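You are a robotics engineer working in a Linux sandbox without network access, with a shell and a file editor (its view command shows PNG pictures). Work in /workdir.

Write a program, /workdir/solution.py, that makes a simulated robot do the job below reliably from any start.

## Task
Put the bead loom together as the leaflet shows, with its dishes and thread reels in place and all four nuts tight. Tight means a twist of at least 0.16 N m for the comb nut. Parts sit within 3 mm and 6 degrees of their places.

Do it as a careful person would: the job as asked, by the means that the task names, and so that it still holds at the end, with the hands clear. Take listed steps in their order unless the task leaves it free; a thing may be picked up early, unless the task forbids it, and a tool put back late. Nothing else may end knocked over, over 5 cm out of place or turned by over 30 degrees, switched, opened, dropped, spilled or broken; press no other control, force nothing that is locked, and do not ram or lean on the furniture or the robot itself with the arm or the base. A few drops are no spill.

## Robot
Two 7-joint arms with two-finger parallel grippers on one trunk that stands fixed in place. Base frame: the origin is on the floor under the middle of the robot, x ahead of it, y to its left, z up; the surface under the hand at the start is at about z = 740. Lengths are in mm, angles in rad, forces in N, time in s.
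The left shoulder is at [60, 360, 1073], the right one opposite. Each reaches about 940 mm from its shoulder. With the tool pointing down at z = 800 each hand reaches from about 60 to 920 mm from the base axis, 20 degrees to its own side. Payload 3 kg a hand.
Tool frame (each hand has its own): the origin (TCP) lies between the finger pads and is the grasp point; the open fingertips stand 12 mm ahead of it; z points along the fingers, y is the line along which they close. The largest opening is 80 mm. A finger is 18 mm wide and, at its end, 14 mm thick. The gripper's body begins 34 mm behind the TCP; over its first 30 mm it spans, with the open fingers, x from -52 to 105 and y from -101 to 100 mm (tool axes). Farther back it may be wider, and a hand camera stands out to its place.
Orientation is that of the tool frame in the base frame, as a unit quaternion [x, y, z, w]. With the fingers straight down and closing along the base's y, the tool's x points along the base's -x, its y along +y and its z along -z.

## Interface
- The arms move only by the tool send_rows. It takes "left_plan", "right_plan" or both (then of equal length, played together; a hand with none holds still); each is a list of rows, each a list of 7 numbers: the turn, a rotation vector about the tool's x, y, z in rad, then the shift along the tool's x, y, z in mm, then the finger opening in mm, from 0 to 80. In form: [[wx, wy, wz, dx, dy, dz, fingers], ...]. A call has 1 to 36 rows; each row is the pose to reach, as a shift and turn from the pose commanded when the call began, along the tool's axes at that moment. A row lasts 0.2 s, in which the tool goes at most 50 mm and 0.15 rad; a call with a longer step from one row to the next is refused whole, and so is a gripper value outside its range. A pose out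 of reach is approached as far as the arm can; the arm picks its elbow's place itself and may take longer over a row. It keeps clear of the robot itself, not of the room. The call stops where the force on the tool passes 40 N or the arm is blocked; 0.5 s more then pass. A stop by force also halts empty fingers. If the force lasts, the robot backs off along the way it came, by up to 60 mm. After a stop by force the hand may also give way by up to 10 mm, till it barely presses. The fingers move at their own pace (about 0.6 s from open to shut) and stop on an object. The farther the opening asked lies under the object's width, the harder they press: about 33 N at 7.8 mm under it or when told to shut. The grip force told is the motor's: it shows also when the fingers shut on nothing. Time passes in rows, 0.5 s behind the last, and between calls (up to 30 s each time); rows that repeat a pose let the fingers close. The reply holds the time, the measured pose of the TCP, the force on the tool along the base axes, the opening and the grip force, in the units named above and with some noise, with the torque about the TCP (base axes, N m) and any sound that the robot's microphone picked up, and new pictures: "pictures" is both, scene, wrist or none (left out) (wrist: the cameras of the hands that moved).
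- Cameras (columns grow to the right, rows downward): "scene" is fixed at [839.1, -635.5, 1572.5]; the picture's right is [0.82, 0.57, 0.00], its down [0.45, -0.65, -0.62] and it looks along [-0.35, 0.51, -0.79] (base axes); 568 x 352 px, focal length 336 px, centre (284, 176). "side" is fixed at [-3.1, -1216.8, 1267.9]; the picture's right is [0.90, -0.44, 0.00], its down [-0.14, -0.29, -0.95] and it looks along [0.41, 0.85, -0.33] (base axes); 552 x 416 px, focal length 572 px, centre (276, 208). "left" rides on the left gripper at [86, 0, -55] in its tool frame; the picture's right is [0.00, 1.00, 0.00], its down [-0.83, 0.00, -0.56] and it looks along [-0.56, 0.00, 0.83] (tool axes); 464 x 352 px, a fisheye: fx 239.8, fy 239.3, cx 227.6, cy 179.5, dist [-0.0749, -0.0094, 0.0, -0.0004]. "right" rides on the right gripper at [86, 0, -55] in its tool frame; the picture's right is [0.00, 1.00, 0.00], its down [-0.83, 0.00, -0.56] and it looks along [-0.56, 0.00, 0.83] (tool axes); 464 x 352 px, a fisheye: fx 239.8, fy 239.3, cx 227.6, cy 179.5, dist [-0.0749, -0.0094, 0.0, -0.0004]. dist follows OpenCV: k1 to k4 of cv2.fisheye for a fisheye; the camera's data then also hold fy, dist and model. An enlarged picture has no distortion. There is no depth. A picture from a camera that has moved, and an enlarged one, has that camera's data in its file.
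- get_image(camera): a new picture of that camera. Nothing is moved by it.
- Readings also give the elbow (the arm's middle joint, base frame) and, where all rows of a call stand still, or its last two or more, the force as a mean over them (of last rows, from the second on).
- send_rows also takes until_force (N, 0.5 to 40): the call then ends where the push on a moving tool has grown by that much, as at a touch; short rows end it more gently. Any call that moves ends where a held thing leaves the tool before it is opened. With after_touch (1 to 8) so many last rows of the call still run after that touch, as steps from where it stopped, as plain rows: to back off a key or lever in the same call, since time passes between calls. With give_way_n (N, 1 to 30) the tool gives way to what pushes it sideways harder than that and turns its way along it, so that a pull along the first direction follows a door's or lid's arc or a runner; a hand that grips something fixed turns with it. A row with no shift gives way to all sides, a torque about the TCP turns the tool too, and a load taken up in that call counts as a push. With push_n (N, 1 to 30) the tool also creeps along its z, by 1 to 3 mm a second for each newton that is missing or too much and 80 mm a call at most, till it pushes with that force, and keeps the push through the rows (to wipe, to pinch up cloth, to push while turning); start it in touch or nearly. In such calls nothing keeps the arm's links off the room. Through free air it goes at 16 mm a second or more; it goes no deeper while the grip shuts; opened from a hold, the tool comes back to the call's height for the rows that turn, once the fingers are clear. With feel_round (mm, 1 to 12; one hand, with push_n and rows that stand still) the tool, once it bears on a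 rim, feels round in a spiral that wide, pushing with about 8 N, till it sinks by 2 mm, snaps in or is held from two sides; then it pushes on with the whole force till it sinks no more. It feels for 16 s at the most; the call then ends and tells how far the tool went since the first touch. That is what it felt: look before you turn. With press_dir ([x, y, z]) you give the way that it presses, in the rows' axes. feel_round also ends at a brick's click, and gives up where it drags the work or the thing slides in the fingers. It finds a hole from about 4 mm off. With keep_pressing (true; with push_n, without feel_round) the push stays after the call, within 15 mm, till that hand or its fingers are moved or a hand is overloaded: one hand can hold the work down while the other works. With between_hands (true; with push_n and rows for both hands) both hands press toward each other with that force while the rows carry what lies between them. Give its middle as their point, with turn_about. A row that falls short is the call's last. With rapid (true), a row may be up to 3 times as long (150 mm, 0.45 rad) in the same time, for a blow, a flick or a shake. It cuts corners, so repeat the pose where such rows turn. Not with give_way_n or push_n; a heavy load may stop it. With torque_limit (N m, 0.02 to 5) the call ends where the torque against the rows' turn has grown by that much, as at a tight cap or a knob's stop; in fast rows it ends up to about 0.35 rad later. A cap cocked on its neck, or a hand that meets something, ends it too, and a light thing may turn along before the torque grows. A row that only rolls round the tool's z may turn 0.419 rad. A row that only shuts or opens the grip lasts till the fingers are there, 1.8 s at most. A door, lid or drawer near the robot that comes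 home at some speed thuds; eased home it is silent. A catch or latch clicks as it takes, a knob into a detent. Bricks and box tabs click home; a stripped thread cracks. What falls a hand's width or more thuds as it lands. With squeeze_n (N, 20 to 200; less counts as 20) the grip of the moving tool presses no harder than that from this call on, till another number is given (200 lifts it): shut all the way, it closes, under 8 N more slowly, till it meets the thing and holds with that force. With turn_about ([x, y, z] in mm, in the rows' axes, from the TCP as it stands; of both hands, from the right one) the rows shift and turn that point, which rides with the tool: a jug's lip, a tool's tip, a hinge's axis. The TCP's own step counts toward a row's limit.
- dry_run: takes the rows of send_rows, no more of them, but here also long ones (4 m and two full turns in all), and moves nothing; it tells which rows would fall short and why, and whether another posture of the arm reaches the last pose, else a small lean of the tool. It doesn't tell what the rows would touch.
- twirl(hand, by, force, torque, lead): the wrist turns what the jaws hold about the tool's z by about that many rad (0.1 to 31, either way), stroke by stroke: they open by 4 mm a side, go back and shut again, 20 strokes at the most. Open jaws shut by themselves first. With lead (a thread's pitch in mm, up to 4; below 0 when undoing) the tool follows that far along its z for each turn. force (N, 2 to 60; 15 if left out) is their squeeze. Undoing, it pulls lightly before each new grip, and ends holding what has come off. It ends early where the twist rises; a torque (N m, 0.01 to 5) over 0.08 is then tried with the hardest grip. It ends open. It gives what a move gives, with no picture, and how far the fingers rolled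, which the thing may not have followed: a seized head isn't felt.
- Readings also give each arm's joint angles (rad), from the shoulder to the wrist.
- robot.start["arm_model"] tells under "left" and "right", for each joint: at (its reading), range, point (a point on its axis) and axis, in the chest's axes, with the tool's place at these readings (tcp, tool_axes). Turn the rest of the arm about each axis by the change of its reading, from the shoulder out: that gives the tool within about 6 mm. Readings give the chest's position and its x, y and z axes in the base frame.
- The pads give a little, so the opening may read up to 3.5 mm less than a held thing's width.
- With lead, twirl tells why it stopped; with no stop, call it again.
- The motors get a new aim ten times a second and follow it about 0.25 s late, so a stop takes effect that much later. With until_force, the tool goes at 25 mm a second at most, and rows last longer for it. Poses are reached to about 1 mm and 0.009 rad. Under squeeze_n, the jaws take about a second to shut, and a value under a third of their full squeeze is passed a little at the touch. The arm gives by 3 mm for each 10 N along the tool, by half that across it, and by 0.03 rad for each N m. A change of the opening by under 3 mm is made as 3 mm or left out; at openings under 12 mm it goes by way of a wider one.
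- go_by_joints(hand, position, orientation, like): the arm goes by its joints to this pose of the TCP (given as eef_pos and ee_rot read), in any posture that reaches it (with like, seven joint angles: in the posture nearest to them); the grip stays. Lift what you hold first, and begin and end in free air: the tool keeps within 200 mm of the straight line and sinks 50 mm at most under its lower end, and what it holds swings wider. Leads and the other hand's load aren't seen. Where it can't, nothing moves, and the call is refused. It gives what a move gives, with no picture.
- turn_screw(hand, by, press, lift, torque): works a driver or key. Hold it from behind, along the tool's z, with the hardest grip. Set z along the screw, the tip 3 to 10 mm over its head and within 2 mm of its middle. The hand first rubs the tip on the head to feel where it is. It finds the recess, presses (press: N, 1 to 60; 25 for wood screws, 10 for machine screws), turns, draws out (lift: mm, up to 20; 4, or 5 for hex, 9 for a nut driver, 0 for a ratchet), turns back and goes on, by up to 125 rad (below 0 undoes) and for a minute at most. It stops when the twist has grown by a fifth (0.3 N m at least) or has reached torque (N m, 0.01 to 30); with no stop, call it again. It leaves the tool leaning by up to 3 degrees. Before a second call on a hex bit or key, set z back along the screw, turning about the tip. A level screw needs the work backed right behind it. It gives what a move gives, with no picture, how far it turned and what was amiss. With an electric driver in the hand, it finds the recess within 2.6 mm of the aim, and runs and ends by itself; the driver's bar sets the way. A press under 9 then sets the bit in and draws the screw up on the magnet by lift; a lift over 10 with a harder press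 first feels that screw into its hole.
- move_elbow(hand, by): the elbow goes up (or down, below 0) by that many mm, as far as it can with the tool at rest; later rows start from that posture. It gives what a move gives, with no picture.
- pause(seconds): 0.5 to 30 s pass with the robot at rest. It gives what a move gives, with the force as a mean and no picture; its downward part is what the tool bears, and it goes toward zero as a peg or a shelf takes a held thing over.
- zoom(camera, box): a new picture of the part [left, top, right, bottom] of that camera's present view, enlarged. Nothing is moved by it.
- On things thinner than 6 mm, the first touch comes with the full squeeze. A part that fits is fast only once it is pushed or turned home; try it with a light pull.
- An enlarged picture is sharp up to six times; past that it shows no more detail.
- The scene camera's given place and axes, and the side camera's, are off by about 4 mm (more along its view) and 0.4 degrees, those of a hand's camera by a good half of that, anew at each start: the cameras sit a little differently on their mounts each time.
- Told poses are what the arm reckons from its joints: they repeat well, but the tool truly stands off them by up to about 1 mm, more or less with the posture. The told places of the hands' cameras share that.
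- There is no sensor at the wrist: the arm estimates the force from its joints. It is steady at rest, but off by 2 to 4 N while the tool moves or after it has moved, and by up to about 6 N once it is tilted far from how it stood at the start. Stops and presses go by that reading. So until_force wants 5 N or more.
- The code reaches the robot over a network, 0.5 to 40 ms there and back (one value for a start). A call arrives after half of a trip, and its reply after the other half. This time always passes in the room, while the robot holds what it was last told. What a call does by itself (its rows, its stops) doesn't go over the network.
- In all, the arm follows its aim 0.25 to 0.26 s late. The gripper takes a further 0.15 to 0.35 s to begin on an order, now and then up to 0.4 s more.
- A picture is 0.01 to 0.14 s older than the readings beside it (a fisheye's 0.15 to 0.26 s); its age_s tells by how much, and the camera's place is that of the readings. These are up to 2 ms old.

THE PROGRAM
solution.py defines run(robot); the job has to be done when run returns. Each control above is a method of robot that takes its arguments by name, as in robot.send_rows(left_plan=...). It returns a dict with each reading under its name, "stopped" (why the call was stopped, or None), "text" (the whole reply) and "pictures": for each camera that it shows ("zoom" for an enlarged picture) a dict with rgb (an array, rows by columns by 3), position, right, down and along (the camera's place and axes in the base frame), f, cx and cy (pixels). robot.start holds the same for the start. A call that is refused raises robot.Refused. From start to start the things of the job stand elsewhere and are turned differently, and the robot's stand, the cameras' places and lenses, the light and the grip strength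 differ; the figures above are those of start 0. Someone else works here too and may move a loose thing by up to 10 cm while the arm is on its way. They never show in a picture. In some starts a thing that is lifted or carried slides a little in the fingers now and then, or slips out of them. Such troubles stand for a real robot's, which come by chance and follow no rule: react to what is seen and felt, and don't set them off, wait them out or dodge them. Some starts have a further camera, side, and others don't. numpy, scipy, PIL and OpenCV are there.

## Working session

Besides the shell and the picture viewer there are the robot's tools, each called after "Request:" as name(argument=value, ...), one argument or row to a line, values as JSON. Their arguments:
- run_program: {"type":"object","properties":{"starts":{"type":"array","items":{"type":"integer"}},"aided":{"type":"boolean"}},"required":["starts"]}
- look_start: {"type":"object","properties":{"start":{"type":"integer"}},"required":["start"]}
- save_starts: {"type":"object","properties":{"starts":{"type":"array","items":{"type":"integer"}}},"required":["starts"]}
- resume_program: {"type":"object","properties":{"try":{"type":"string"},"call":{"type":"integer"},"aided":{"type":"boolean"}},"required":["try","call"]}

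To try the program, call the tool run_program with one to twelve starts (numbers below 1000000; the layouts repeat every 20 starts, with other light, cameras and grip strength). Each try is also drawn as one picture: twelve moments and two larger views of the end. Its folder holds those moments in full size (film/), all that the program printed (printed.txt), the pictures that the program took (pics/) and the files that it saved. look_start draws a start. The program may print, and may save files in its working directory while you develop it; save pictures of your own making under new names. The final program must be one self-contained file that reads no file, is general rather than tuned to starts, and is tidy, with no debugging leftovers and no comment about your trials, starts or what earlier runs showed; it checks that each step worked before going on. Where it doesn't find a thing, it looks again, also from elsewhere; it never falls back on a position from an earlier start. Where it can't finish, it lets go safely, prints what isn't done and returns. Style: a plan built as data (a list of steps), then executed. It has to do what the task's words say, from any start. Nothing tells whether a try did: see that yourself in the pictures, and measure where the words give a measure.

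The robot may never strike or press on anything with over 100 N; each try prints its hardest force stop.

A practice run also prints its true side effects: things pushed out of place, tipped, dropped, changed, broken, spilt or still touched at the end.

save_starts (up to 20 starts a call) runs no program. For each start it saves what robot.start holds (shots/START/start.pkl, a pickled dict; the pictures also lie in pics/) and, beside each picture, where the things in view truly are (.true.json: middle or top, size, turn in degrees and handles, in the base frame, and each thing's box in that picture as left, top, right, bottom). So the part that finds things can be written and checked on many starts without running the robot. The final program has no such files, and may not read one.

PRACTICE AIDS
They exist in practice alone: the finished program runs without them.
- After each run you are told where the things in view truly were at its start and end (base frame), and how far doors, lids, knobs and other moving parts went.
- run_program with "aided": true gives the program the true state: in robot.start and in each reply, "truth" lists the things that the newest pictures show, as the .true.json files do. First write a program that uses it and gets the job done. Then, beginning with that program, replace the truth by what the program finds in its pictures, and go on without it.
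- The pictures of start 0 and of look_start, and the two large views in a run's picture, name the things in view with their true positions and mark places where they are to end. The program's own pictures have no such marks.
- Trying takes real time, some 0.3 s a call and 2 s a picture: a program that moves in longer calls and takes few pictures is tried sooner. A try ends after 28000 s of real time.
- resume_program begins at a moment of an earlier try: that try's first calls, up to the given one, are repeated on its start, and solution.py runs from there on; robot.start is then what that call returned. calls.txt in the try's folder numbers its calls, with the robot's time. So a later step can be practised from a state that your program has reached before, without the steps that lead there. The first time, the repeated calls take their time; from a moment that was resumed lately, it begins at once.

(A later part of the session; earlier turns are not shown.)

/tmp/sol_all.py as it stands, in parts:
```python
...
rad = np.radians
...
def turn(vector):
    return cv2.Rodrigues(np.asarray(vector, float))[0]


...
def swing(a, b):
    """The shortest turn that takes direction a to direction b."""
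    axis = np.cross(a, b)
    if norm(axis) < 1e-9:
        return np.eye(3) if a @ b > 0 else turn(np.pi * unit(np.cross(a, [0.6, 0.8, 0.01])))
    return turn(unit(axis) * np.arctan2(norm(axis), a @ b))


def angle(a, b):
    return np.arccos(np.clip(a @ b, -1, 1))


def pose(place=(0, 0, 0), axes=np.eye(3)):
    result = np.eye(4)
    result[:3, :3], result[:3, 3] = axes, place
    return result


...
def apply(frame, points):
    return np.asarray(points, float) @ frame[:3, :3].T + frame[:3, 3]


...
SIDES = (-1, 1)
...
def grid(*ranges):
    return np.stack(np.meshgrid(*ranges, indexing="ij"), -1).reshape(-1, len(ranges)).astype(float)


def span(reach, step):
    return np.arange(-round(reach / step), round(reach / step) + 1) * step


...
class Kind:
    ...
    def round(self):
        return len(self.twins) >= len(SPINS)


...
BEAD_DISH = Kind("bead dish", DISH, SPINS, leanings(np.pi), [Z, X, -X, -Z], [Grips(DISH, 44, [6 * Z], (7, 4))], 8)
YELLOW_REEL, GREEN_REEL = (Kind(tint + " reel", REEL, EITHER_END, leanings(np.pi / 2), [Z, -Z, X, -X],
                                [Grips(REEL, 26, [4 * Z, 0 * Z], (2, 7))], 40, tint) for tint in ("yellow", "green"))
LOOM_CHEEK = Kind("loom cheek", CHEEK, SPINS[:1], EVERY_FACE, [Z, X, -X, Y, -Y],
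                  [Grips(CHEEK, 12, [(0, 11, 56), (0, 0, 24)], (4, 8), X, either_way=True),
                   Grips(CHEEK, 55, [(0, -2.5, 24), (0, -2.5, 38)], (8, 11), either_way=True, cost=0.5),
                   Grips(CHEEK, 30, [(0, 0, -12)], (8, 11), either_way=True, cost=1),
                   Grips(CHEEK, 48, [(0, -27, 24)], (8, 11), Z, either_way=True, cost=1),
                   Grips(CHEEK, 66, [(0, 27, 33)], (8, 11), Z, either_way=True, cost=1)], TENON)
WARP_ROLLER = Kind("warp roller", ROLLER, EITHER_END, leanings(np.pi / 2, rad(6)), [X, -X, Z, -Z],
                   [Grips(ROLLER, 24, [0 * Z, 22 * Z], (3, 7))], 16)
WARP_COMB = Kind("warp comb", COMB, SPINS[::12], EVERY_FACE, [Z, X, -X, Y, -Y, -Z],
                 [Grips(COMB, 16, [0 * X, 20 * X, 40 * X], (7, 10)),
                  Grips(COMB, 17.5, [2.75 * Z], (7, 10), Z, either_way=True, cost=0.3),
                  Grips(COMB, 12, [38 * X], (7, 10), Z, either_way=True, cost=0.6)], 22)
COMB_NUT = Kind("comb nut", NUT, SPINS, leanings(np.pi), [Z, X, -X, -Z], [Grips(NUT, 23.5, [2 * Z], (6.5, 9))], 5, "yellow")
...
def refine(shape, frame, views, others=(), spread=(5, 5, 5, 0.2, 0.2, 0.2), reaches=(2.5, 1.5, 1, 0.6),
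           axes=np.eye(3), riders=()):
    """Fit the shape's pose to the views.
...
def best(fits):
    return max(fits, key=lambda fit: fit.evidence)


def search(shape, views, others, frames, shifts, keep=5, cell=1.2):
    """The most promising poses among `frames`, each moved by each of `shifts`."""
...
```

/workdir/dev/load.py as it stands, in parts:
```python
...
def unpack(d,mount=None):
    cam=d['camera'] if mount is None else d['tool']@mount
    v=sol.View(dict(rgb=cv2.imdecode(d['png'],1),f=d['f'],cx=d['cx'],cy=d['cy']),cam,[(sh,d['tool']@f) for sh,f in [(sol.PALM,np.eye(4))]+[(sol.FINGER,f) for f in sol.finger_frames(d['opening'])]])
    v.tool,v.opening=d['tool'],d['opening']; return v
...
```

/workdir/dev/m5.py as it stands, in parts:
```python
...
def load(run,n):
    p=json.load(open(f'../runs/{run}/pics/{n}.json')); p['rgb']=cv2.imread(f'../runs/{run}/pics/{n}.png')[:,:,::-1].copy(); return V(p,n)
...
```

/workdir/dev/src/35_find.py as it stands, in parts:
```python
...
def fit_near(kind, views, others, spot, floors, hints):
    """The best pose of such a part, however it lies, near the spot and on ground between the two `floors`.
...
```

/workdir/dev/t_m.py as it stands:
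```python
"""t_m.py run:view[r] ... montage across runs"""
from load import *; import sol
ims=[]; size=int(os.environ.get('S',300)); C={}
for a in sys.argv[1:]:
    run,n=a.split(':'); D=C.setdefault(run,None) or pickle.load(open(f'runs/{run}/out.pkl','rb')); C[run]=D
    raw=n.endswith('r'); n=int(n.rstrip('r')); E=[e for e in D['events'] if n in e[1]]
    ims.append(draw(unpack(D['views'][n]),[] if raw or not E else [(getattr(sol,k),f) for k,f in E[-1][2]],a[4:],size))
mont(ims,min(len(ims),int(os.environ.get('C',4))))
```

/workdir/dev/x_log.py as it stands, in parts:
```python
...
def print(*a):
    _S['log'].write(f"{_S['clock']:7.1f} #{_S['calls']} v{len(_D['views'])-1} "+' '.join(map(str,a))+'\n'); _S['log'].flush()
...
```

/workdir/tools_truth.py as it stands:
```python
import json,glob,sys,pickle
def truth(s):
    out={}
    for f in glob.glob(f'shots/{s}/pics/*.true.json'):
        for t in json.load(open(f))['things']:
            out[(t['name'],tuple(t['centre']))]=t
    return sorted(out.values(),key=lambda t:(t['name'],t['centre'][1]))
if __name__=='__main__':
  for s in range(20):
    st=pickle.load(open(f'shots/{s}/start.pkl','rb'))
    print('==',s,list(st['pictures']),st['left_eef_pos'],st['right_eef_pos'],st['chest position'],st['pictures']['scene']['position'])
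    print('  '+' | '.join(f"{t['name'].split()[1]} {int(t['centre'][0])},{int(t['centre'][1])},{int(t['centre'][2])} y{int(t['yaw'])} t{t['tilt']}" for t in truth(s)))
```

Request:
run_program(
  starts=[7,14,16,4,12,3],
  aided=true,
)

```text
start 7: the program ran to its end; ended at 676 s after 487 calls; force stops 7, the hardest at 47 N; side effects: none; picture: runs/019_start7/film.png
truly, at the start (base frame, mm): loom cheek middle [580.0, 153.0, 808.0], turned -90.0 degrees; loom cheek middle [580.0, 253.0, 808.0], turned -90.0 degrees; loom cheek middle [580.0, -282.0, 808.0], turned 90.0 degrees; loom cheek middle [580.0, -382.0, 808.0], turned 90.0 degrees; warp roller middle [425.0, 190.0, 772.0], turned 90.0 degrees; warp comb middle [425.0, 130.0, 768.0], turned -90.0 degrees; bead dish middle [320.0, 65.0, 751.0], turned -146.0 degrees; thread reel middle [309.0, -45.0, 756.0], turned -134.0 degrees; warp roller middle [425.0, -320.0, 772.0], turned 90.0 degrees; warp comb middle [425.0, -260.0, 768.0], turned -90.0 degrees; bead dish middle [323.0, -134.0, 757.0], turned -63.0 degrees; thread reel middle [526.0, 145.0, 768.0], turned -12.0 degrees; comb nut middle [455.0, 51.0, 759.0], turned -32.0 degrees; comb nut middle [651.0, 186.0, 747.0], turned 21.0 degrees; comb nut middle [648.0, -360.0, 747.0], turned 114.0 degrees; comb nut middle [313.0, -430.0, 747.0], turned -5.0 degrees
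truly, at the end (base frame, mm): loom cheek middle [532.0, 88.0, 782.0], turned -67.0 degrees; loom cheek middle [405.0, -63.0, 804.0], turned -89.0 degrees; loom cheek middle [580.0, -282.0, 808.0], turned 90.0 degrees; loom cheek middle [580.0, -382.0, 808.0], turned 90.0 degrees; warp roller middle [425.0, 191.0, 772.0], turned 90.0 degrees; warp comb middle [425.0, 131.0, 768.0], turned -90.0 degrees; bead dish middle [523.0, -29.0, 780.0], turned 97.0 degrees; thread reel middle [583.0, -29.0, 792.0], turned 6.0 degrees; warp roller middle [425.0, -319.0, 772.0], turned 90.0 degrees; warp comb middle [425.0, -259.0, 768.0], turned -90.0 degrees; bead dish middle [524.0, -97.0, 780.0], turned 59.0 degrees; thread reel middle [583.0, -97.0, 792.0], turned -178.0 degrees; comb nut middle [455.0, 52.0, 759.0], turned -32.0 degrees; comb nut middle [651.0, 186.0, 747.0], turned 21.0 degrees; comb nut middle [648.0, -360.0, 747.0], turned 114.0 degrees; comb nut middle [313.0, -430.0, 747.0], turned -5.0 degrees
11 setbacks;   675.9 #487 v85 Not done: far left cheek; near left cheek; far right cheek; near right cheek; left roller; ri

start 14: the program ran to its end; ended at 927 s after 757 calls; force stops 0; side effects: none; picture: runs/019_start14/film.png
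truly, at the start (base frame, mm): loom cheek middle [630.0, 153.0, 808.0], turned -90.0 degrees; loom cheek middle [630.0, 253.0, 808.0], turned -90.0 degrees; loom cheek middle [630.0, -282.0, 808.0], turned 90.0 degrees; loom cheek middle [630.0, -382.0, 808.0], turned 90.0 degrees; warp roller middle [475.0, 190.0, 772.0], turned 90.0 degrees; warp comb middle [475.0, 130.0, 768.0], turned -90.0 degrees; bead dish middle [439.0, 292.0, 763.0], turned 64.0 degrees; thread reel middle [362.0, -36.0, 756.0], turned -163.0 degrees; warp roller middle [475.0, -320.0, 772.0], turned 90.0 degrees; warp comb middle [475.0, -260.0, 768.0], turned -90.0 degrees; bead dish middle [448.0, -138.0, 763.0], turned 88.0 degrees; thread reel middle [447.0, -218.0, 768.0], turned -171.0 degrees; comb nut middle [365.0, 293.0, 747.0], turned -110.0 degrees; comb nut middle [381.0, 126.0, 747.0], turned 156.0 degrees; comb nut middle [436.0, -414.0, 759.0], turned 75.0 degrees; comb nut middle [365.0, -218.0, 747.0], turned -4.0 degrees
truly, at the end (base frame, mm): loom cheek middle [637.0, 63.0, 812.0], turned -90.0 degrees; loom cheek middle [553.0, 62.0, 812.0], turned -90.0 degrees; loom cheek middle [637.0, -193.0, 812.0], turned 90.0 degrees; loom cheek middle [553.0, -192.0, 812.0], turned 89.0 degrees; warp roller middle [595.0, 77.0, 812.0], turned -90.0 degrees; warp comb middle [595.0, 47.0, 851.0], turned -90.0 degrees; bead dish middle [573.0, -99.0, 780.0], turned -41.0 degrees; thread reel middle [632.0, -31.0, 792.0], turned 65.0 degrees; warp roller middle [595.0, -207.0, 812.0], turned 90.0 degrees; warp comb middle [595.0, -177.0, 851.0], turned -90.0 degrees; bead dish middle [573.0, -31.0, 780.0], turned 133.0 degrees; thread reel middle [633.0, -99.0, 792.0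], turned 141.0 degrees; comb nut middle [553.0, 47.0, 866.0], turned 175.0 degrees; comb nut middle [553.0, -177.0, 866.0], turned 36.0 degrees; comb nut middle [637.0, -177.0, 866.0], turned 75.0 degrees; comb nut middle [637.0, 47.0, 866.0], turned 86.0 degrees
3 setbacks;   926.6 #757 v126 The loom is put together.

start 16: the program ran to its end; ended at 1068 s after 885 calls; force stops 0; side effects: none; picture: runs/019_start16/film.png
truly, at the start (base frame, mm): loom cheek middle [680.0, 302.0, 808.0], turned -90.0 degrees; loom cheek middle [680.0, 402.0, 808.0], turned -90.0 degrees; loom cheek middle [680.0, -132.0, 808.0], turned 90.0 degrees; loom cheek middle [680.0, -232.0, 808.0], turned 90.0 degrees; warp roller middle [525.0, 340.0, 772.0], turned 90.0 degrees; warp comb middle [525.0, 280.0, 768.0], turned -90.0 degrees; bead dish middle [430.0, -150.0, 758.0], turned 179.0 degrees; thread reel middle [634.0, -234.0, 768.0], turned 80.0 degrees; warp roller middle [525.0, -170.0, 772.0], turned 90.0 degrees; warp comb middle [525.0, -110.0, 768.0], turned -90.0 degrees; bead dish middle [453.0, -7.0, 763.0], turned 162.0 degrees; thread reel middle [453.0, 225.0, 768.0], turned -13.0 degrees; comb nut middle [453.0, 108.0, 759.0], turned -81.0 degrees; comb nut middle [435.0, 292.0, 750.0], turned -110.0 degrees; comb nut middle [749.0, -208.0, 747.0], turned 57.0 degrees; comb nut middle [433.0, -309.0, 747.0], turned -133.0 degrees
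truly, at the end (base frame, mm): loom cheek middle [687.0, 213.0, 812.0], turned -90.0 degrees; loom cheek middle [603.0, 213.0, 812.0], turned -90.0 degrees; loom cheek middle [687.0, -43.0, 812.0], turned 90.0 degrees; loom cheek middle [603.0, -42.0, 812.0], turned 90.0 degrees; warp roller middle [645.0, 227.0, 812.0], turned 90.0 degrees; warp comb middle [645.0, 197.0, 851.0], turned -90.0 degrees; bead dish middle [623.0, 51.0, 780.0], turned -162.0 degrees; thread reel middle [683.0, 119.0, 792.0], turned 97.0 degrees; warp roller middle [645.0, -57.0, 812.0], turned 90.0 degrees; warp comb middle [646.0, -27.0, 851.0], turned -90.0 degrees; bead dish middle [624.0, 119.0, 780.0], turned 121.0 degrees; thread reel middle [683.0, 51.0, 792.0], turned 20.0 degrees; comb nut middle [687.0, 197.0, 866.0], turned -17.0 degrees; comb nut middle [603.0, -27.0, 866.0], turned 129.0 degrees; comb nut middle [687.0, -27.0, 866.0], turned 135.0 degrees; comb nut middle [603.0, 197.0, 866.0], turned -98.0 degrees
8 setbacks;  1068.3 #885 v152 The loom is put together.

start 4: the program ran to its end; ended at 721 s after 550 calls; force stops 9, the hardest at 47 N; side effects: none; picture: runs/019_start4/film.png
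truly, at the start (base frame, mm): loom cheek middle [530.0, 153.0, 808.0], turned -90.0 degrees; loom cheek middle [530.0, 253.0, 808.0], turned -90.0 degrees; loom cheek middle [530.0, -282.0, 808.0], turned 90.0 degrees; loom cheek middle [530.0, -382.0, 808.0], turned 90.0 degrees; warp roller middle [375.0, 190.0, 772.0], turned 90.0 degrees; warp comb middle [375.0, 130.0, 768.0], turned -90.0 degrees; bead dish middle [305.0, -99.0, 763.0], turned 98.0 degrees; thread reel middle [498.0, -461.0, 756.0], turned -65.0 degrees; warp roller middle [375.0, -320.0, 772.0], turned 90.0 degrees; warp comb middle [375.0, -260.0, 768.0], turned -90.0 degrees; bead dish middle [477.0, -294.0, 763.0], turned -155.0 degrees; thread reel middle [272.0, 259.0, 756.0], turned -132.0 degrees; comb nut middle [285.0, 95.0, 750.0], turned -28.0 degrees; comb nut middle [519.0, 341.0, 747.0], turned -43.0 degrees; comb nut middle [565.0, -421.0, 759.0], turned -141.0 degrees; comb nut middle [588.0, -348.0, 751.0], turned -97.0 degrees
truly, at the end (base frame, mm): loom cheek middle [483.0, 47.0, 782.0], turned -74.0 degrees; loom cheek middle [355.0, -64.0, 804.0], turned -90.0 degrees; loom cheek middle [530.0, -282.0, 808.0], turned 90.0 degrees; loom cheek middle [530.0, -382.0, 808.0], turned 90.0 degrees; warp roller middle [375.0, 190.0, 772.0], turned 90.0 degrees; warp comb middle [375.0, 130.0, 768.0], turned -90.0 degrees; bead dish middle [466.0, -32.0, 780.0], turned 148.0 degrees; thread reel middle [526.0, -30.0, 792.0], turned -146.0 degrees; warp roller middle [375.0, -320.0, 772.0], turned 90.0 degrees; warp comb middle [375.0, -260.0, 768.0], turned -90.0 degrees; bead dish middle [469.0, -100.0, 780.0], turned 87.0 degrees; thread reel middle [529.0, -98.0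, 792.0], turned 78.0 degrees; comb nut middle [285.0, 95.0, 750.0], turned -27.0 degrees; comb nut middle [519.0, 341.0, 747.0], turned -43.0 degrees; comb nut middle [565.0, -421.0, 759.0], turned -141.0 degrees; comb nut middle [588.0, -348.0, 751.0], turned -97.0 degrees
12 setbacks;   720.9 #550 v101 Not done: far left cheek; near left cheek; far right cheek; near right cheek; left roller; r

start 12: the program ran to its end; ended at 1209 s after 899 calls; force stops 0; side effects: none; picture: runs/019_start12/film.png
truly, at the start (base frame, mm): loom cheek middle [680.0, 252.0, 808.0], turned -90.0 degrees; loom cheek middle [680.0, 352.0, 808.0], turned -90.0 degrees; loom cheek middle [680.0, -182.0, 808.0], turned 90.0 degrees; loom cheek middle [680.0, -282.0, 808.0], turned 90.0 degrees; warp roller middle [525.0, 290.0, 772.0], turned 90.0 degrees; warp comb middle [525.0, 230.0, 768.0], turned -90.0 degrees; bead dish middle [483.0, -24.0, 763.0], turned 105.0 degrees; thread reel middle [429.0, 112.0, 756.0], turned -60.0 degrees; warp roller middle [525.0, -220.0, 772.0], turned 90.0 degrees; warp comb middle [525.0, -160.0, 768.0], turned -90.0 degrees; bead dish middle [545.0, 158.0, 763.0], turned 93.0 degrees; thread reel middle [645.0, 432.0, 753.0], turned 179.0 degrees; comb nut middle [737.0, 205.0, 747.0], turned 53.0 degrees; comb nut middle [425.0, 374.0, 747.0], turned -21.0 degrees; comb nut middle [460.0, -89.0, 759.0], turned 32.0 degrees; comb nut middle [721.0, -217.0, 759.0], turned -120.0 degrees
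truly, at the end (base frame, mm): loom cheek middle [687.0, 163.0, 812.0], turned -91.0 degrees; loom cheek middle [603.0, 162.0, 812.0], turned -91.0 degrees; loom cheek middle [687.0, -92.0, 812.0], turned 90.0 degrees; loom cheek middle [603.0, -92.0, 812.0], turned 90.0 degrees; warp roller middle [646.0, 177.0, 812.0], turned 90.0 degrees; warp comb middle [575.0, 189.0, 803.0], turned -91.0 degrees; bead dish middle [624.0, 69.0, 780.0], turned 135.0 degrees; thread reel middle [684.0, 69.0, 792.0], turned -60.0 degrees; warp roller middle [645.0, -106.0, 812.0], turned 90.0 degrees; warp comb middle [645.0, 148.0, 851.0], turned 90.0 degrees; bead dish middle [623.0, 1.0, 780.0], turned 106.0 degrees; thread reel middle [684.0, 1.0, 792.0], turned 120.0 degrees; comb nut middle [505.0, 35.0, 759.0], turned -37.0 degrees; comb nut middle [425.0, 374.0, 747.0], turned -21.0 degrees; comb nut middle [460.0, -89.0, 759.0], turned 32.0 degrees; comb nut middle [721.0, -217.0, 759.0], turned -120.0 degrees
19 setbacks;  1208.9 #899 v165 Not done: right comb; far left nut on its stud; near left nut on its stud; far right nut on

start 3: the program ran to its end; ended at 1276 s after 938 calls; force stops 1, the hardest at 40 N; side effects: none; picture: runs/019_start3/film.png
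truly, at the start (base frame, mm): loom cheek middle [580.0, 203.0, 808.0], turned -90.0 degrees; loom cheek middle [580.0, 303.0, 808.0], turned -90.0 degrees; loom cheek middle [580.0, -232.0, 808.0], turned 90.0 degrees; loom cheek middle [580.0, -332.0, 808.0], turned 90.0 degrees; warp roller middle [425.0, 240.0, 772.0], turned 90.0 degrees; warp comb middle [425.0, 180.0, 768.0], turned -90.0 degrees; bead dish middle [358.0, -26.0, 763.0], turned 171.0 degrees; thread reel middle [307.0, -263.0, 753.0], turned -90.0 degrees; warp roller middle [425.0, -270.0, 772.0], turned 90.0 degrees; warp comb middle [425.0, -210.0, 768.0], turned -90.0 degrees; bead dish middle [322.0, -144.0, 757.0], turned 47.0 degrees; thread reel middle [418.0, -136.0, 768.0], turned 82.0 degrees; comb nut middle [671.0, 234.0, 747.0], turned -112.0 degrees; comb nut middle [586.0, 368.0, 751.0], turned -177.0 degrees; comb nut middle [660.0, -358.0, 747.0], turned 74.0 degrees; comb nut middle [315.0, -375.0, 747.0], turned -58.0 degrees
truly, at the end (base frame, mm): loom cheek middle [587.0, 113.0, 812.0], turned -90.0 degrees; loom cheek middle [503.0, 113.0, 812.0], turned -90.0 degrees; loom cheek middle [587.0, -142.0, 812.0], turned 90.0 degrees; loom cheek middle [503.0, -142.0, 812.0], turned 90.0 degrees; warp roller middle [546.0, 128.0, 812.0], turned 90.0 degrees; warp comb middle [545.0, 98.0, 851.0], turned -90.0 degrees; bead dish middle [523.0, 19.0, 780.0], turned -144.0 degrees; thread reel middle [584.0, 18.0, 792.0], turned -114.0 degrees; warp roller middle [545.0, -157.0, 812.0], turned 90.0 degrees; warp comb middle [545.0, -127.0, 851.0], turned -89.0 degrees; bead dish middle [523.0, -49.0, 780.0], turned 166.0 degrees; thread reel middle [584.0, -49.0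, 792.0], turned 156.0 degrees; comb nut middle [587.0, 97.0, 866.0], turned -99.0 degrees; comb nut middle [587.0, -127.0, 866.0], turned 30.0 degrees; comb nut middle [655.0, -240.0, 751.0], turned -124.0 degrees; comb nut middle [503.0, 97.0, 866.0], turned 32.0 degrees
20 setbacks;  1276.2 #938 v161 Not done: near right nut on its stud; hands clear
```

```bash
cd /workdir; for s in 7 4; do echo "#### $s"; sed -n '/== far left cheek/,$p' runs/019_start$s/log.txt | grep -v elbow | cut -c1-190 | head -30; done
```

```text
#### 7
  394.8 #285 v54 == far left cheek real 389 cpu 66
  394.8 #285 v54   take loom cheek left cost 0.25 lean 0 yaw -90 [580.49 149.82 772.  ]
  411.4 #296 v56   refit [-0.6   0.24 -0.39] [ 0.    0.   -0.02] 0.87 0.87 TRUE-err [-0.1  -0.45 -0.39] tilt 0
  419.5 #302 v56   held 12.0 [11.42  0.   60.56]
  422.8 #306 v56   DROP loom cheek at [ 34.41 215.23  67.91]
  422.8 #306 v56 far left cheek: the left arm did not get where it should: left the tool
  432.9 #315 v58   identify [579.9  152.55 784.  ] loom cheek 0.83 [580.43 150.07 771.6 ] tilt 0 TRUE-err [ 0.31 -0.43 -0.4 ] tilt 0
  432.9 #315 v58   take loom cheek left cost 0.25 lean 0 yaw -87 [580.43 150.07 771.6 ]
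  452.6 #323 v60   refit [-0.61  0.   -0.05] [-0.01 -0.   -0.52] 0.86 0.85 TRUE-err [-0.27 -0.42 -0.45] tilt 0
  462.5 #331 v60   held 3.6 [11.43 -0.   60.1 ]
  465.5 #335 v61 far left cheek: the loom cheek is no longer in the fingers
  475.7 #344 v63   identify [587.61  61.74 788.9 ] loom cheek 0.83 [569.61  78.64 782.53] tilt 90 TRUE-err [-0.02 -0.02  0.53] tilt 90
  475.7 #344 v63   take loom cheek left cost 0.44 lean 0 yaw -90 [580.95 249.82 772.  ]
  494.4 #352 v65   refit [-0.96  0.22 -0.32] [-0.   -0.01 -0.09] 0.86 0.86 TRUE-err [-0.   -0.47 -0.32] tilt 0
  504.2 #360 v65   held 12.0 [10.79 -0.   60.18]
  508.1 #364 v66   inhand [-0.16 -0.08 -0.08] [-0.02 -0.01  0.05] 0.85 TRUE-err [-0.17 -0.17 -0.37] tilt 0
  509.8 #366 v67   tray [-1.3  -0.07 -1.21] [ 0.    0.01 -0.09] z 739.7 share 0.74
  517.9 #373 v67   slide False [ 1.62 -1.04 20.86] F [ 2.8 -0.3  5.1] calls 7
  517.9 #373 v67 far left cheek: the loom cheek did not go in
  522.9 #378 v68   inhand [ 1.18  0.05 -6.65] [-0.05  2.56  0.15] 0.89 TRUE-err [-0.45 -0.39 -0.41] tilt 3
  525.9 #382 v69   inhand [0.03 0.   0.03] [-0.01  0.03  0.07] 0.89 TRUE-err [ 0.16 -0.66 -0.69] tilt 0
  527.5 #384 v70   tray [ 0.19  0.04 -0.05] [ 0.    0.   -0.08] z 739.7 share 0.77
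  532.6 #389 v70     send_rows {} stopped in row 2 (left hand): the force on the tool passed its limit at 44 N (the readings are from after the stop); the commanded pose is now the measured 
  532.6 #389 v70 far left cheek: the left arm did not get where it should: stopped in row 2 (left hand): the force on the tool passed its limit at 44 N (the readings are from after the stop)
  537.6 #394 v71   inhand [-0.11 -0.18 -0.07] [ 0.13  0.17 -0.18] 0.80 TRUE-err [-0.32 -1.22 -0.84] tilt 2
  539.4 #396 v72   tray [-0.3   0.19  0.16] [ 0.    0.   -0.07] z 739.8 share 0.74
  544.5 #401 v72     send_rows {} stopped in row 2 (left hand): the force on the tool passed its limit at 45 N (the readings are from after the stop); the commanded pose is now the measured 
  544.5 #401 v72 far left cheek: the left arm did not get where it should: stopped in row 2 (left hand): the force on the tool passed its limit at 45 N (the readings are from after the stop)
  549.5 #406 v73   inhand [ 2.55 -0.13 -0.78] [ 0.11  1.95 -0.06] 0.86 TRUE-err [ 0.29 -0.09 -0.52] tilt 3
  551.2 #408 v74   tray [ 0.15  0.07 -0.14] [-0.   -0.   -0.06] z 739.7 share 0.77
#### 4
  520.4 #383 v71 == far left cheek real 503 cpu 97
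  520.4 #383 v71   take loom cheek left cost 0.25 lean 0 yaw -90 [530.26 150.18 772.  ]
  536.6 #394 v73   refit [-0.12  0.26 -0.04] [ 0.01 -0.01  0.08] 0.88 0.87 TRUE-err [ 0.13 -0.07 -0.04] tilt 0
  546.2 #402 v73   held 12.0 [11.59  0.   60.19]
  550.2 #406 v73   DROP loom cheek at [ 41.39 125.26  75.06]
  550.2 #406 v73 far left cheek: the left arm did not get where it should: left the tool
  560.2 #415 v75   identify [536.65  62.83 788.37] loom cheek 0.81 [522.63  58.63 782.18] tilt 90 TRUE-err [0.34 0.07 0.19] tilt 90
  560.2 #415 v75   take loom cheek left cost 0.44 lean 0 yaw -90 [530.31 250.18 772.  ]
  579.1 #423 v77   refit [-0.25  0.09 -0.39] [ 0.02 -0.02  0.08] 0.85 0.85 TRUE-err [ 0.05 -0.24 -0.39] tilt 0
  585.0 #427 v77   held 12.0 [10.7   0.   60.52]
  588.8 #431 v78   inhand [-0.12 -0.03 -0.23] [0.03 0.07 0.01] 0.85 TRUE-err [ 0.34  0.33 -0.54] tilt 0
  590.6 #433 v79   tray [ 0.44 -0.04 -0.58] [-0.02 -0.01 -0.04] z 739.8 share 0.79
  598.6 #440 v79   slide False [ 1.1   0.14 15.04] F [-0.2 -0.8  3.1] calls 7
  598.6 #440 v79 far left cheek: the loom cheek did not go in
  603.6 #445 v80   inhand [-0.16 -0.05 -0.53] [ 0.01  0.18 -0.08] 0.80 TRUE-err [-0.16 -1.07 -0.42] tilt 1
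  610.4 #451 v82   tray [-11.12   1.34   0.21] [ 0.   -0.    2.35] z 740.0 share 0.41
  610.4 #451 v82 far left cheek: the board had to be found anew
  618.2 #456 v83   inhand [ 0.18  0.08 -0.21] [-0.02  0.    0.07] 0.84 TRUE-err [ 0.15 -0.24 -0.93] tilt 1
  620.0 #458 v84   tray [-0.12 -0.02 -0.08] [-0.    0.    0.02] z 739.9 share 0.79
  624.4 #462 v84     send_rows {} stopped in row 2 (left hand): the force on the tool passed its limit at 40 N (the readings are from after the stop); the commanded pose is now the measured 
  624.4 #462 v84 far left cheek: the left arm did not get where it should: stopped in row 2 (left hand): the force on the tool passed its limit at 40 N (the readings are from after the stop)
  629.4 #467 v85   inhand [ 2.02 -0.05 -5.76] [0.   1.54 0.01] 0.88 TRUE-err [ 0.51 -0.26 -0.17] tilt 2
  632.2 #471 v86   inhand [ 0.05 -0.02 -0.05] [ 0.03 -0.01  0.02] 0.88 TRUE-err [ 0.26 -0.15 -0.29] tilt 0
  633.9 #473 v87   tray [ 0.04  0.11 -0.11] [-0.   -0.    0.01] z 739.8 share 0.80
  635.1 #474 v87     send_rows {} stopped in row 3 (left hand): the force on the tool passed its limit at 40 N (the readings are from after the stop); the commanded pose is now the measured 
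  635.1 #474 v87 far left cheek: the left arm did not get where it should: stopped in row 3 (left hand): the force on the tool passed its limit at 40 N (the readings are from after the stop)
  640.1 #479 v88   inhand [ 0.08 -0.02 -0.02] [0.03 0.01 0.02] 0.88 TRUE-err [-0.01 -0.11  0.03] tilt 0
  641.9 #481 v89   tray [-0.16 -0.1  -0.03] [ 0. -0.  0.] z 739.8 share 0.80
  643.1 #482 v89     send_rows {} stopped in row 3 (left hand): the force on the tool passed its limit at 40 N (the readings are from after the stop); the commanded pose is now the measured 
  643.1 #482 v89 far left cheek: the left arm did not get where it should: stopped in row 3 (left hand): the force on the tool passed its limit at 40 N (the readings are from after the stop)
```

```bash
cd /workdir; echo "#### 12"; sed -n '/== left comb/,$p' runs/019_start12/log.txt | grep -v elbow | cut -c1-150 | head -24; echo "### 3";  sed -n '/== near right nut on/,$p' runs/019_start3/log.txt | grep -v elbow | cut -c1-170 | head -20; grep -B6 -A3 "passed its limit" runs/019_start3/log.txt | cut -c1-150 | head -14; grep -h DROP runs/019_start{14,16,12,3}/log.txt | cut -c1-80 | wc -l
```

```text
#### 12
  790.6 #628 v107 == left comb real 838 cpu 134
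  790.6 #628 v107   take warp comb left cost 0.52 lean 0 yaw 0 [524.66 230.14 765.  ]
  801.8 #639 v109   refit [0.59 0.14 0.13] [-0.    0.   -0.05] 0.87 0.84 TRUE-err [ 0.25  0.29 -0.12] tilt 0
  810.7 #646 v109   held 15.1 [0.33 0.   9.47]
  815.0 #650 v109   DROP warp comb at [-60.45 153.28 130.83]
  815.0 #650 v109 left comb: the left arm did not get where it should: left the tool
  823.1 #659 v111   identify [584.25 188.49 787.7 ] warp comb 0.49 [615.37 196.84 783.26] tilt 90 TRUE-err [ 39.05  10.57 -19.74] tilt 60
  847.6 #671 v114   identify [558.84 177.25 764.  ] warp comb 0.64 [595.92 187.46 817.27] tilt 90 TRUE-err [19.96 -4.29 14.27] tilt 60
  861.2 #675 v115   identify [595.96 184.71 817.27] warp comb 0.54 [590.99 187.16 822.57] tilt 91 TRUE-err [15.   -4.59 19.54] tilt 60
  883.7 #683 v117   identify [486.84  61.25 764.  ] warp comb 0.52 [442.66  23.19 748.46] tilt 90 TRUE-err [-79.59 183.18 -19.54] tilt 0
  893.0 #687 v118   identify [445.41  23.18 748.46] warp comb 0.48 [443.05  25.75 760.78] tilt 90 TRUE-err [-79.2  185.76  -7.22] tilt 0
  941.5 #733 v128   identify [554.84 185.25 764.  ] warp comb 0.72 [583.87 190.56 803.54] tilt 81 TRUE-err [5.16 1.4  0.97] tilt 60
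  955.8 #737 v129   identify [581.16 190.4  803.97] warp comb 0.59 [574.99 187.55 806.79] tilt 90 TRUE-err [-1.02 -4.2   3.8 ] tilt 60
  978.5 #745 v131   identify [478.84  53.25 764.  ] warp comb 0.67 [442.36  68.19 761.5 ] tilt 90 TRUE-err [-130.89 -120.81  -41.5 ] tilt 60
  987.8 #749 v132   identify [445.11  68.19 761.5 ] warp comb 0.63 [442.19  67.86 761.72] tilt 90 TRUE-err [-131.06 -121.13  -41.28] tilt 60
  987.8 #749 v132   take warp comb left cost 0.96 lean 0 yaw -180 [ 525.02 -159.86  765.  ]
 1002.6 #758 v134   refit [ 0.34  0.1  -0.13] [-0.   -0.    0.11] 0.83 0.84 TRUE-err [ 0.36  0.25 -0.38] tilt 0
 1009.7 #763 v134   held 15.1 [-0.16  0.    9.43]
 1017.8 #767 v135   inhand [-0.14  0.06 -0.04] [ 0.01 -0.09  0.12] 0.85 TRUE-err [-0.01  0.57  0.36] tilt 0
 1019.4 #769 v136   tray [0.63 0.36 0.36] [-0.02  0.06  0.08] z 740.1 share 0.72
 1029.1 #776 v136   slide False [ 0.8  -0.69 15.42] F [0.5 0.2 1.3] calls 7
 1029.1 #776 v136 left comb: the warp comb did not go in
 1033.7 #781 v137   inhand [-0.09 -0.1  -0.2 ] [-0.02  7.5  -0.12] 0.88 TRUE-err [ 0.94  0.58 -0.16] tilt 8
 1035.3 #783 v138   tray [ 0.19 -0.11 -0.1 ] [ 0.02 -0.01  0.05] z 740.0 share 0.74
### 3
 1106.7 #847 v139 == near right nut on its stud real 1063 cpu 176
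 1106.7 #847 v139 near right nut on its stud: the comb nut has to be looked for
 1119.4 #855 v141   identify [ 654.54 -239.43  752.  ] comb nut 0.77 [ 654.47 -239.38  751.27] tilt 90 TRUE-err [-0.53  0.62  0.27] tilt 90
 1119.4 #855 v141 near right nut on its stud: the comb nut has to be looked for
 1134.3 #863 v143   identify [ 654.47 -239.38  752.  ] comb nut 0.77 [ 654.51 -239.14  751.27] tilt 90 TRUE-err [-0.49  0.86  0.27] tilt 90
 1134.3 #863 v143 near right nut on its stud: the comb nut has to be looked for
 1149.5 #871 v145   identify [ 654.51 -239.14  752.  ] comb nut 0.76 [ 654.44 -239.38  751.21] tilt 90 TRUE-err [-0.56  0.62  0.21] tilt 90
 1149.5 #871 v145 near right nut on its stud: the comb nut has to be looked for
 1164.4 #879 v147   identify [ 654.44 -239.38  752.  ] comb nut 0.76 [ 654.59 -239.14  751.18] tilt 90 TRUE-err [-0.41  0.86  0.18] tilt 90
 1164.4 #879 v147 near right nut on its stud: the comb nut has to be looked for
 1179.6 #887 v149   identify [ 654.59 -239.14  752.  ] comb nut 0.76 [ 654.45 -239.42  751.43] tilt 90 TRUE-err [-0.55  0.58  0.43] tilt 90
 1179.6 #887 v149 near right nut on its stud: the comb nut has to be looked for
 1194.7 #895 v151   identify [ 654.45 -239.42  752.  ] comb nut 0.76 [ 654.56 -239.15  751.6 ] tilt 90 TRUE-err [-0.44  0.85  0.6 ] tilt 90
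 1194.7 #895 v151 near right nut on its stud: the comb nut has to be looked for
 1209.8 #903 v153   identify [ 654.56 -239.15  752.  ] comb nut 0.77 [ 654.5  -239.24  750.99] tilt 90 TRUE-err [-0.5   0.76 -0.01] tilt 90
 1209.8 #903 v153 near right nut on its stud: the comb nut has to be looked for
 1224.7 #911 v155   identify [ 654.5  -239.24  752.  ] comb nut 0.77 [ 654.5  -239.23  751.34] tilt 90 TRUE-err [-0.5   0.77  0.34] tilt 90
 1224.7 #911 v155 near right nut on its stud: the comb nut has to be looked for
 1239.6 #919 v157   identify [ 654.5  -239.23  752.  ] comb nut 0.77 [ 654.48 -239.41  751.45] tilt 90 TRUE-err [-0.52  0.59  0.45] tilt 90
 1239.6 #919 v157 near right nut on its stud: the comb nut has to be looked for
  287.3 #218 v43   tray [-0.2  -0.58  0.09] [0.   0.02 0.03] z 740.2 share 0.84
  291.4 #220 v43   slide True [ 0.17 -0.53  0.1 ] F [ 0.8  0.6 -1.2] calls 2
  295.3 #224 v44   confirm [ 0.23 -0.28  0.13] [-0.09 -0.18  0.1 ] 0.88 TRUE-err [0.2  0.06 0.22] tilt 0
  295.3 #224 v44 == yellow reel on the left pin real 286 cpu 57
  295.3 #224 v44   take yellow reel left cost 2.02 lean 45 yaw -180 [ 306.98 -262.71  753.02]
  307.3 #232 v46   refit [-0.12 -0.23 -0.69] [-0.    0.02  0.01] 0.90 0.89 TRUE-err [-0.14  0.06 -0.67] tilt 90
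  319.1 #242 v46     send_rows {} stopped in row 1 (left hand): the force on the tool passed its limit at 40 N (the readings are from after the stop);
  319.1 #242 v46   DROP yellow reel at [-240.21 -249.06   35.64]
  319.1 #242 v46 yellow reel on the left pin: the left arm did not get where it should: left the tool
  331.9 #251 v48   identify [ 306.15 -263.32  752.  ] yellow reel 0.83 [ 308.2  -263.29  753.1 ] tilt 90 TRUE-err [ 0.2  -0.29  0.1 ] tilt 90
20
```

```bash
cd /workdir/dev; OMP_NUM_THREADS=1 S=300 C=5 python t_m.py 019_start12:110 019_start12:111 019_start12:127 019_start12:128 019_start12:129 019_start12:130 019_start12:131 019_start12:132 019_start3:140 019_start3:141
```

```text
(no output)
```

View /workdir/v/a.png

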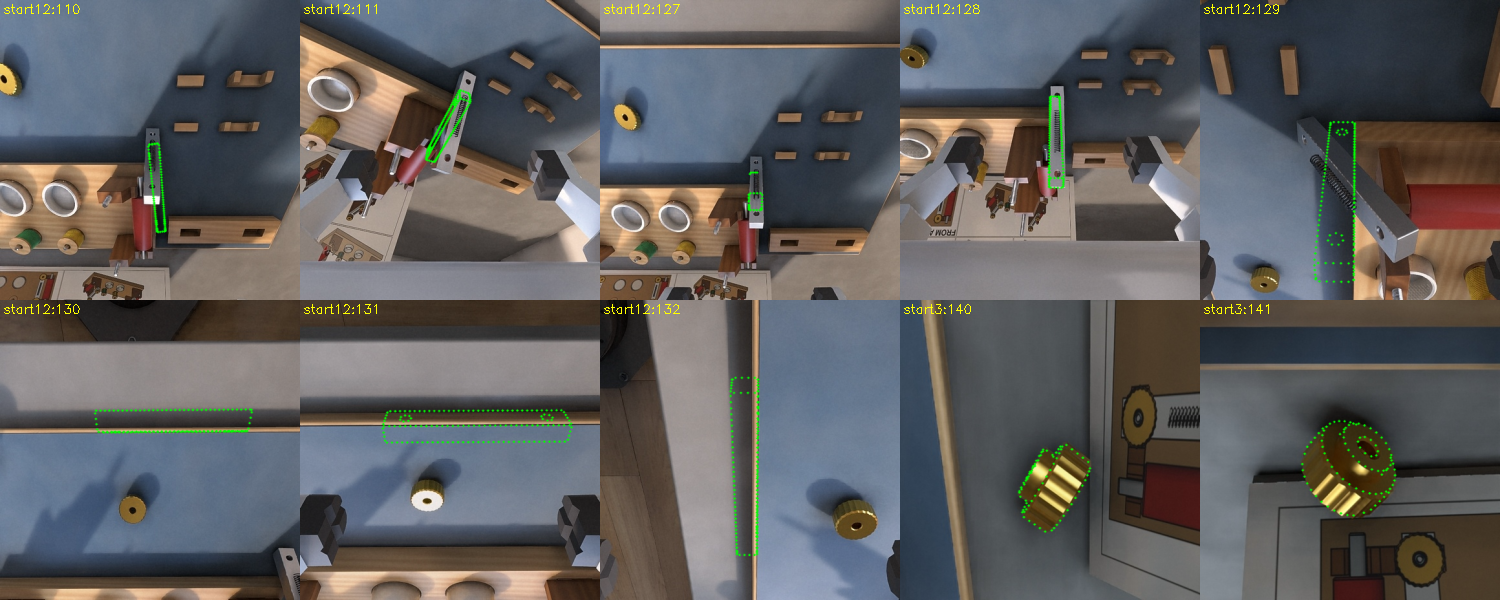

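```bash
cd /workdir/dev; cat > t_d9.py <<'EOF'
from load import *; from sol import *
import time
K={k.name:k for k in (BEAD_DISH,YELLOW_REEL,GREEN_REEL,COMB_NUT,LOOM_CHEEK,WARP_ROLLER,WARP_COMB)}
D=pickle.load(open('runs/019_start12/out.pkl','rb'))
def tipped(step,yaw): return [turn(Z*a)@turn(Y*t)@turn(Z*q)@swing(up,Z) for up in (X,-X,Y,-Y,Z,-Z) for q in rad([0,90,180,270]) for t in rad(step) for a in rad(np.arange(0,360,yaw))]
def pinned(shape,fit,views,others):
    return fit.share-max(refine(shape,fit.frame@pose(4*s*a),views,others,[1e-3]*6,(0.6,)).share for a in (X,Y,Z) for s in SIDES)
for n in (111,114,115,117,128,129,131,132):
    I=D['views'][n]['ident']; views=[unpack(D['views'][i]) for i in range(n-I['n']+1,n+1)]; others=[(getattr(sol,k),f) for k,f in I['others']]
    kind=K[I['kinds'][0]]; shape=kind.shape; t0=time.time()
    f=fit_near(kind,views,others,I['spot'],I['floors'],[]); t1=time.time(); s=f'{n} {t1-t0:.0f}s {f.share:.2f} pin {pinned(shape,f,views,others):.2f}'
    cell=max(2.4,shape.radius/15)
    for att in (tipped((15,30,45),10),):
        t1=time.time(); c=apply(f.frame,shape.middle); frames=[pose(c-a@shape.middle,a) for a in att]
        g=best(refine(shape,q,views,others,reaches=(2*cell,5,3,2,1.5,1,.6)) for q in search(shape,views,others,frames,grid(span(7*cell,cell),span(7*cell,cell),span(20,4)),8,cell))
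        s+=f' | {len(att)} {time.time()-t1:.0f}s {g.share:.2f} {apply(g.frame,shape.middle).round()} t{np.degrees(angle(g.frame[:3,2],Z)):.0f} pin {pinned(shape,g,views,others):.2f}'
    print(s,flush=True)
EOF
OMP_NUM_THREADS=1 timeout 560 python t_d9.py
```

```text
111 8s 0.49 pin -0.03 | 2592 11s 0.56 [596. 190. 780.] t152 pin 0.01
114 7s 0.64 pin 0.02 | 2592 11s 0.87 [576. 189. 804.] t60 pin 0.11
115 12s 0.55 pin 0.00 | 2592 18s 0.81 [581. 189. 801.] t120 pin 0.13
117 3s 0.50 pin -0.02 | 2592 11s 0.71 [443.  19. 747.] t97 pin 0.01
128 7s 0.73 pin -0.00 | 2592 12s 0.89 [581. 189. 801.] t120 pin 0.11
129 13s 0.59 pin 0.06 | 2592 19s 0.84 [576. 190. 804.] t60 pin 0.13
131 4s 0.69 pin 0.01 | 2592 15s 0.80 [441.  15. 736.] t120 pin 0.11
132 5s 0.75 pin 0.00 | 2592 17s 0.74 [437.  94. 748.] t86 pin -0.02
```

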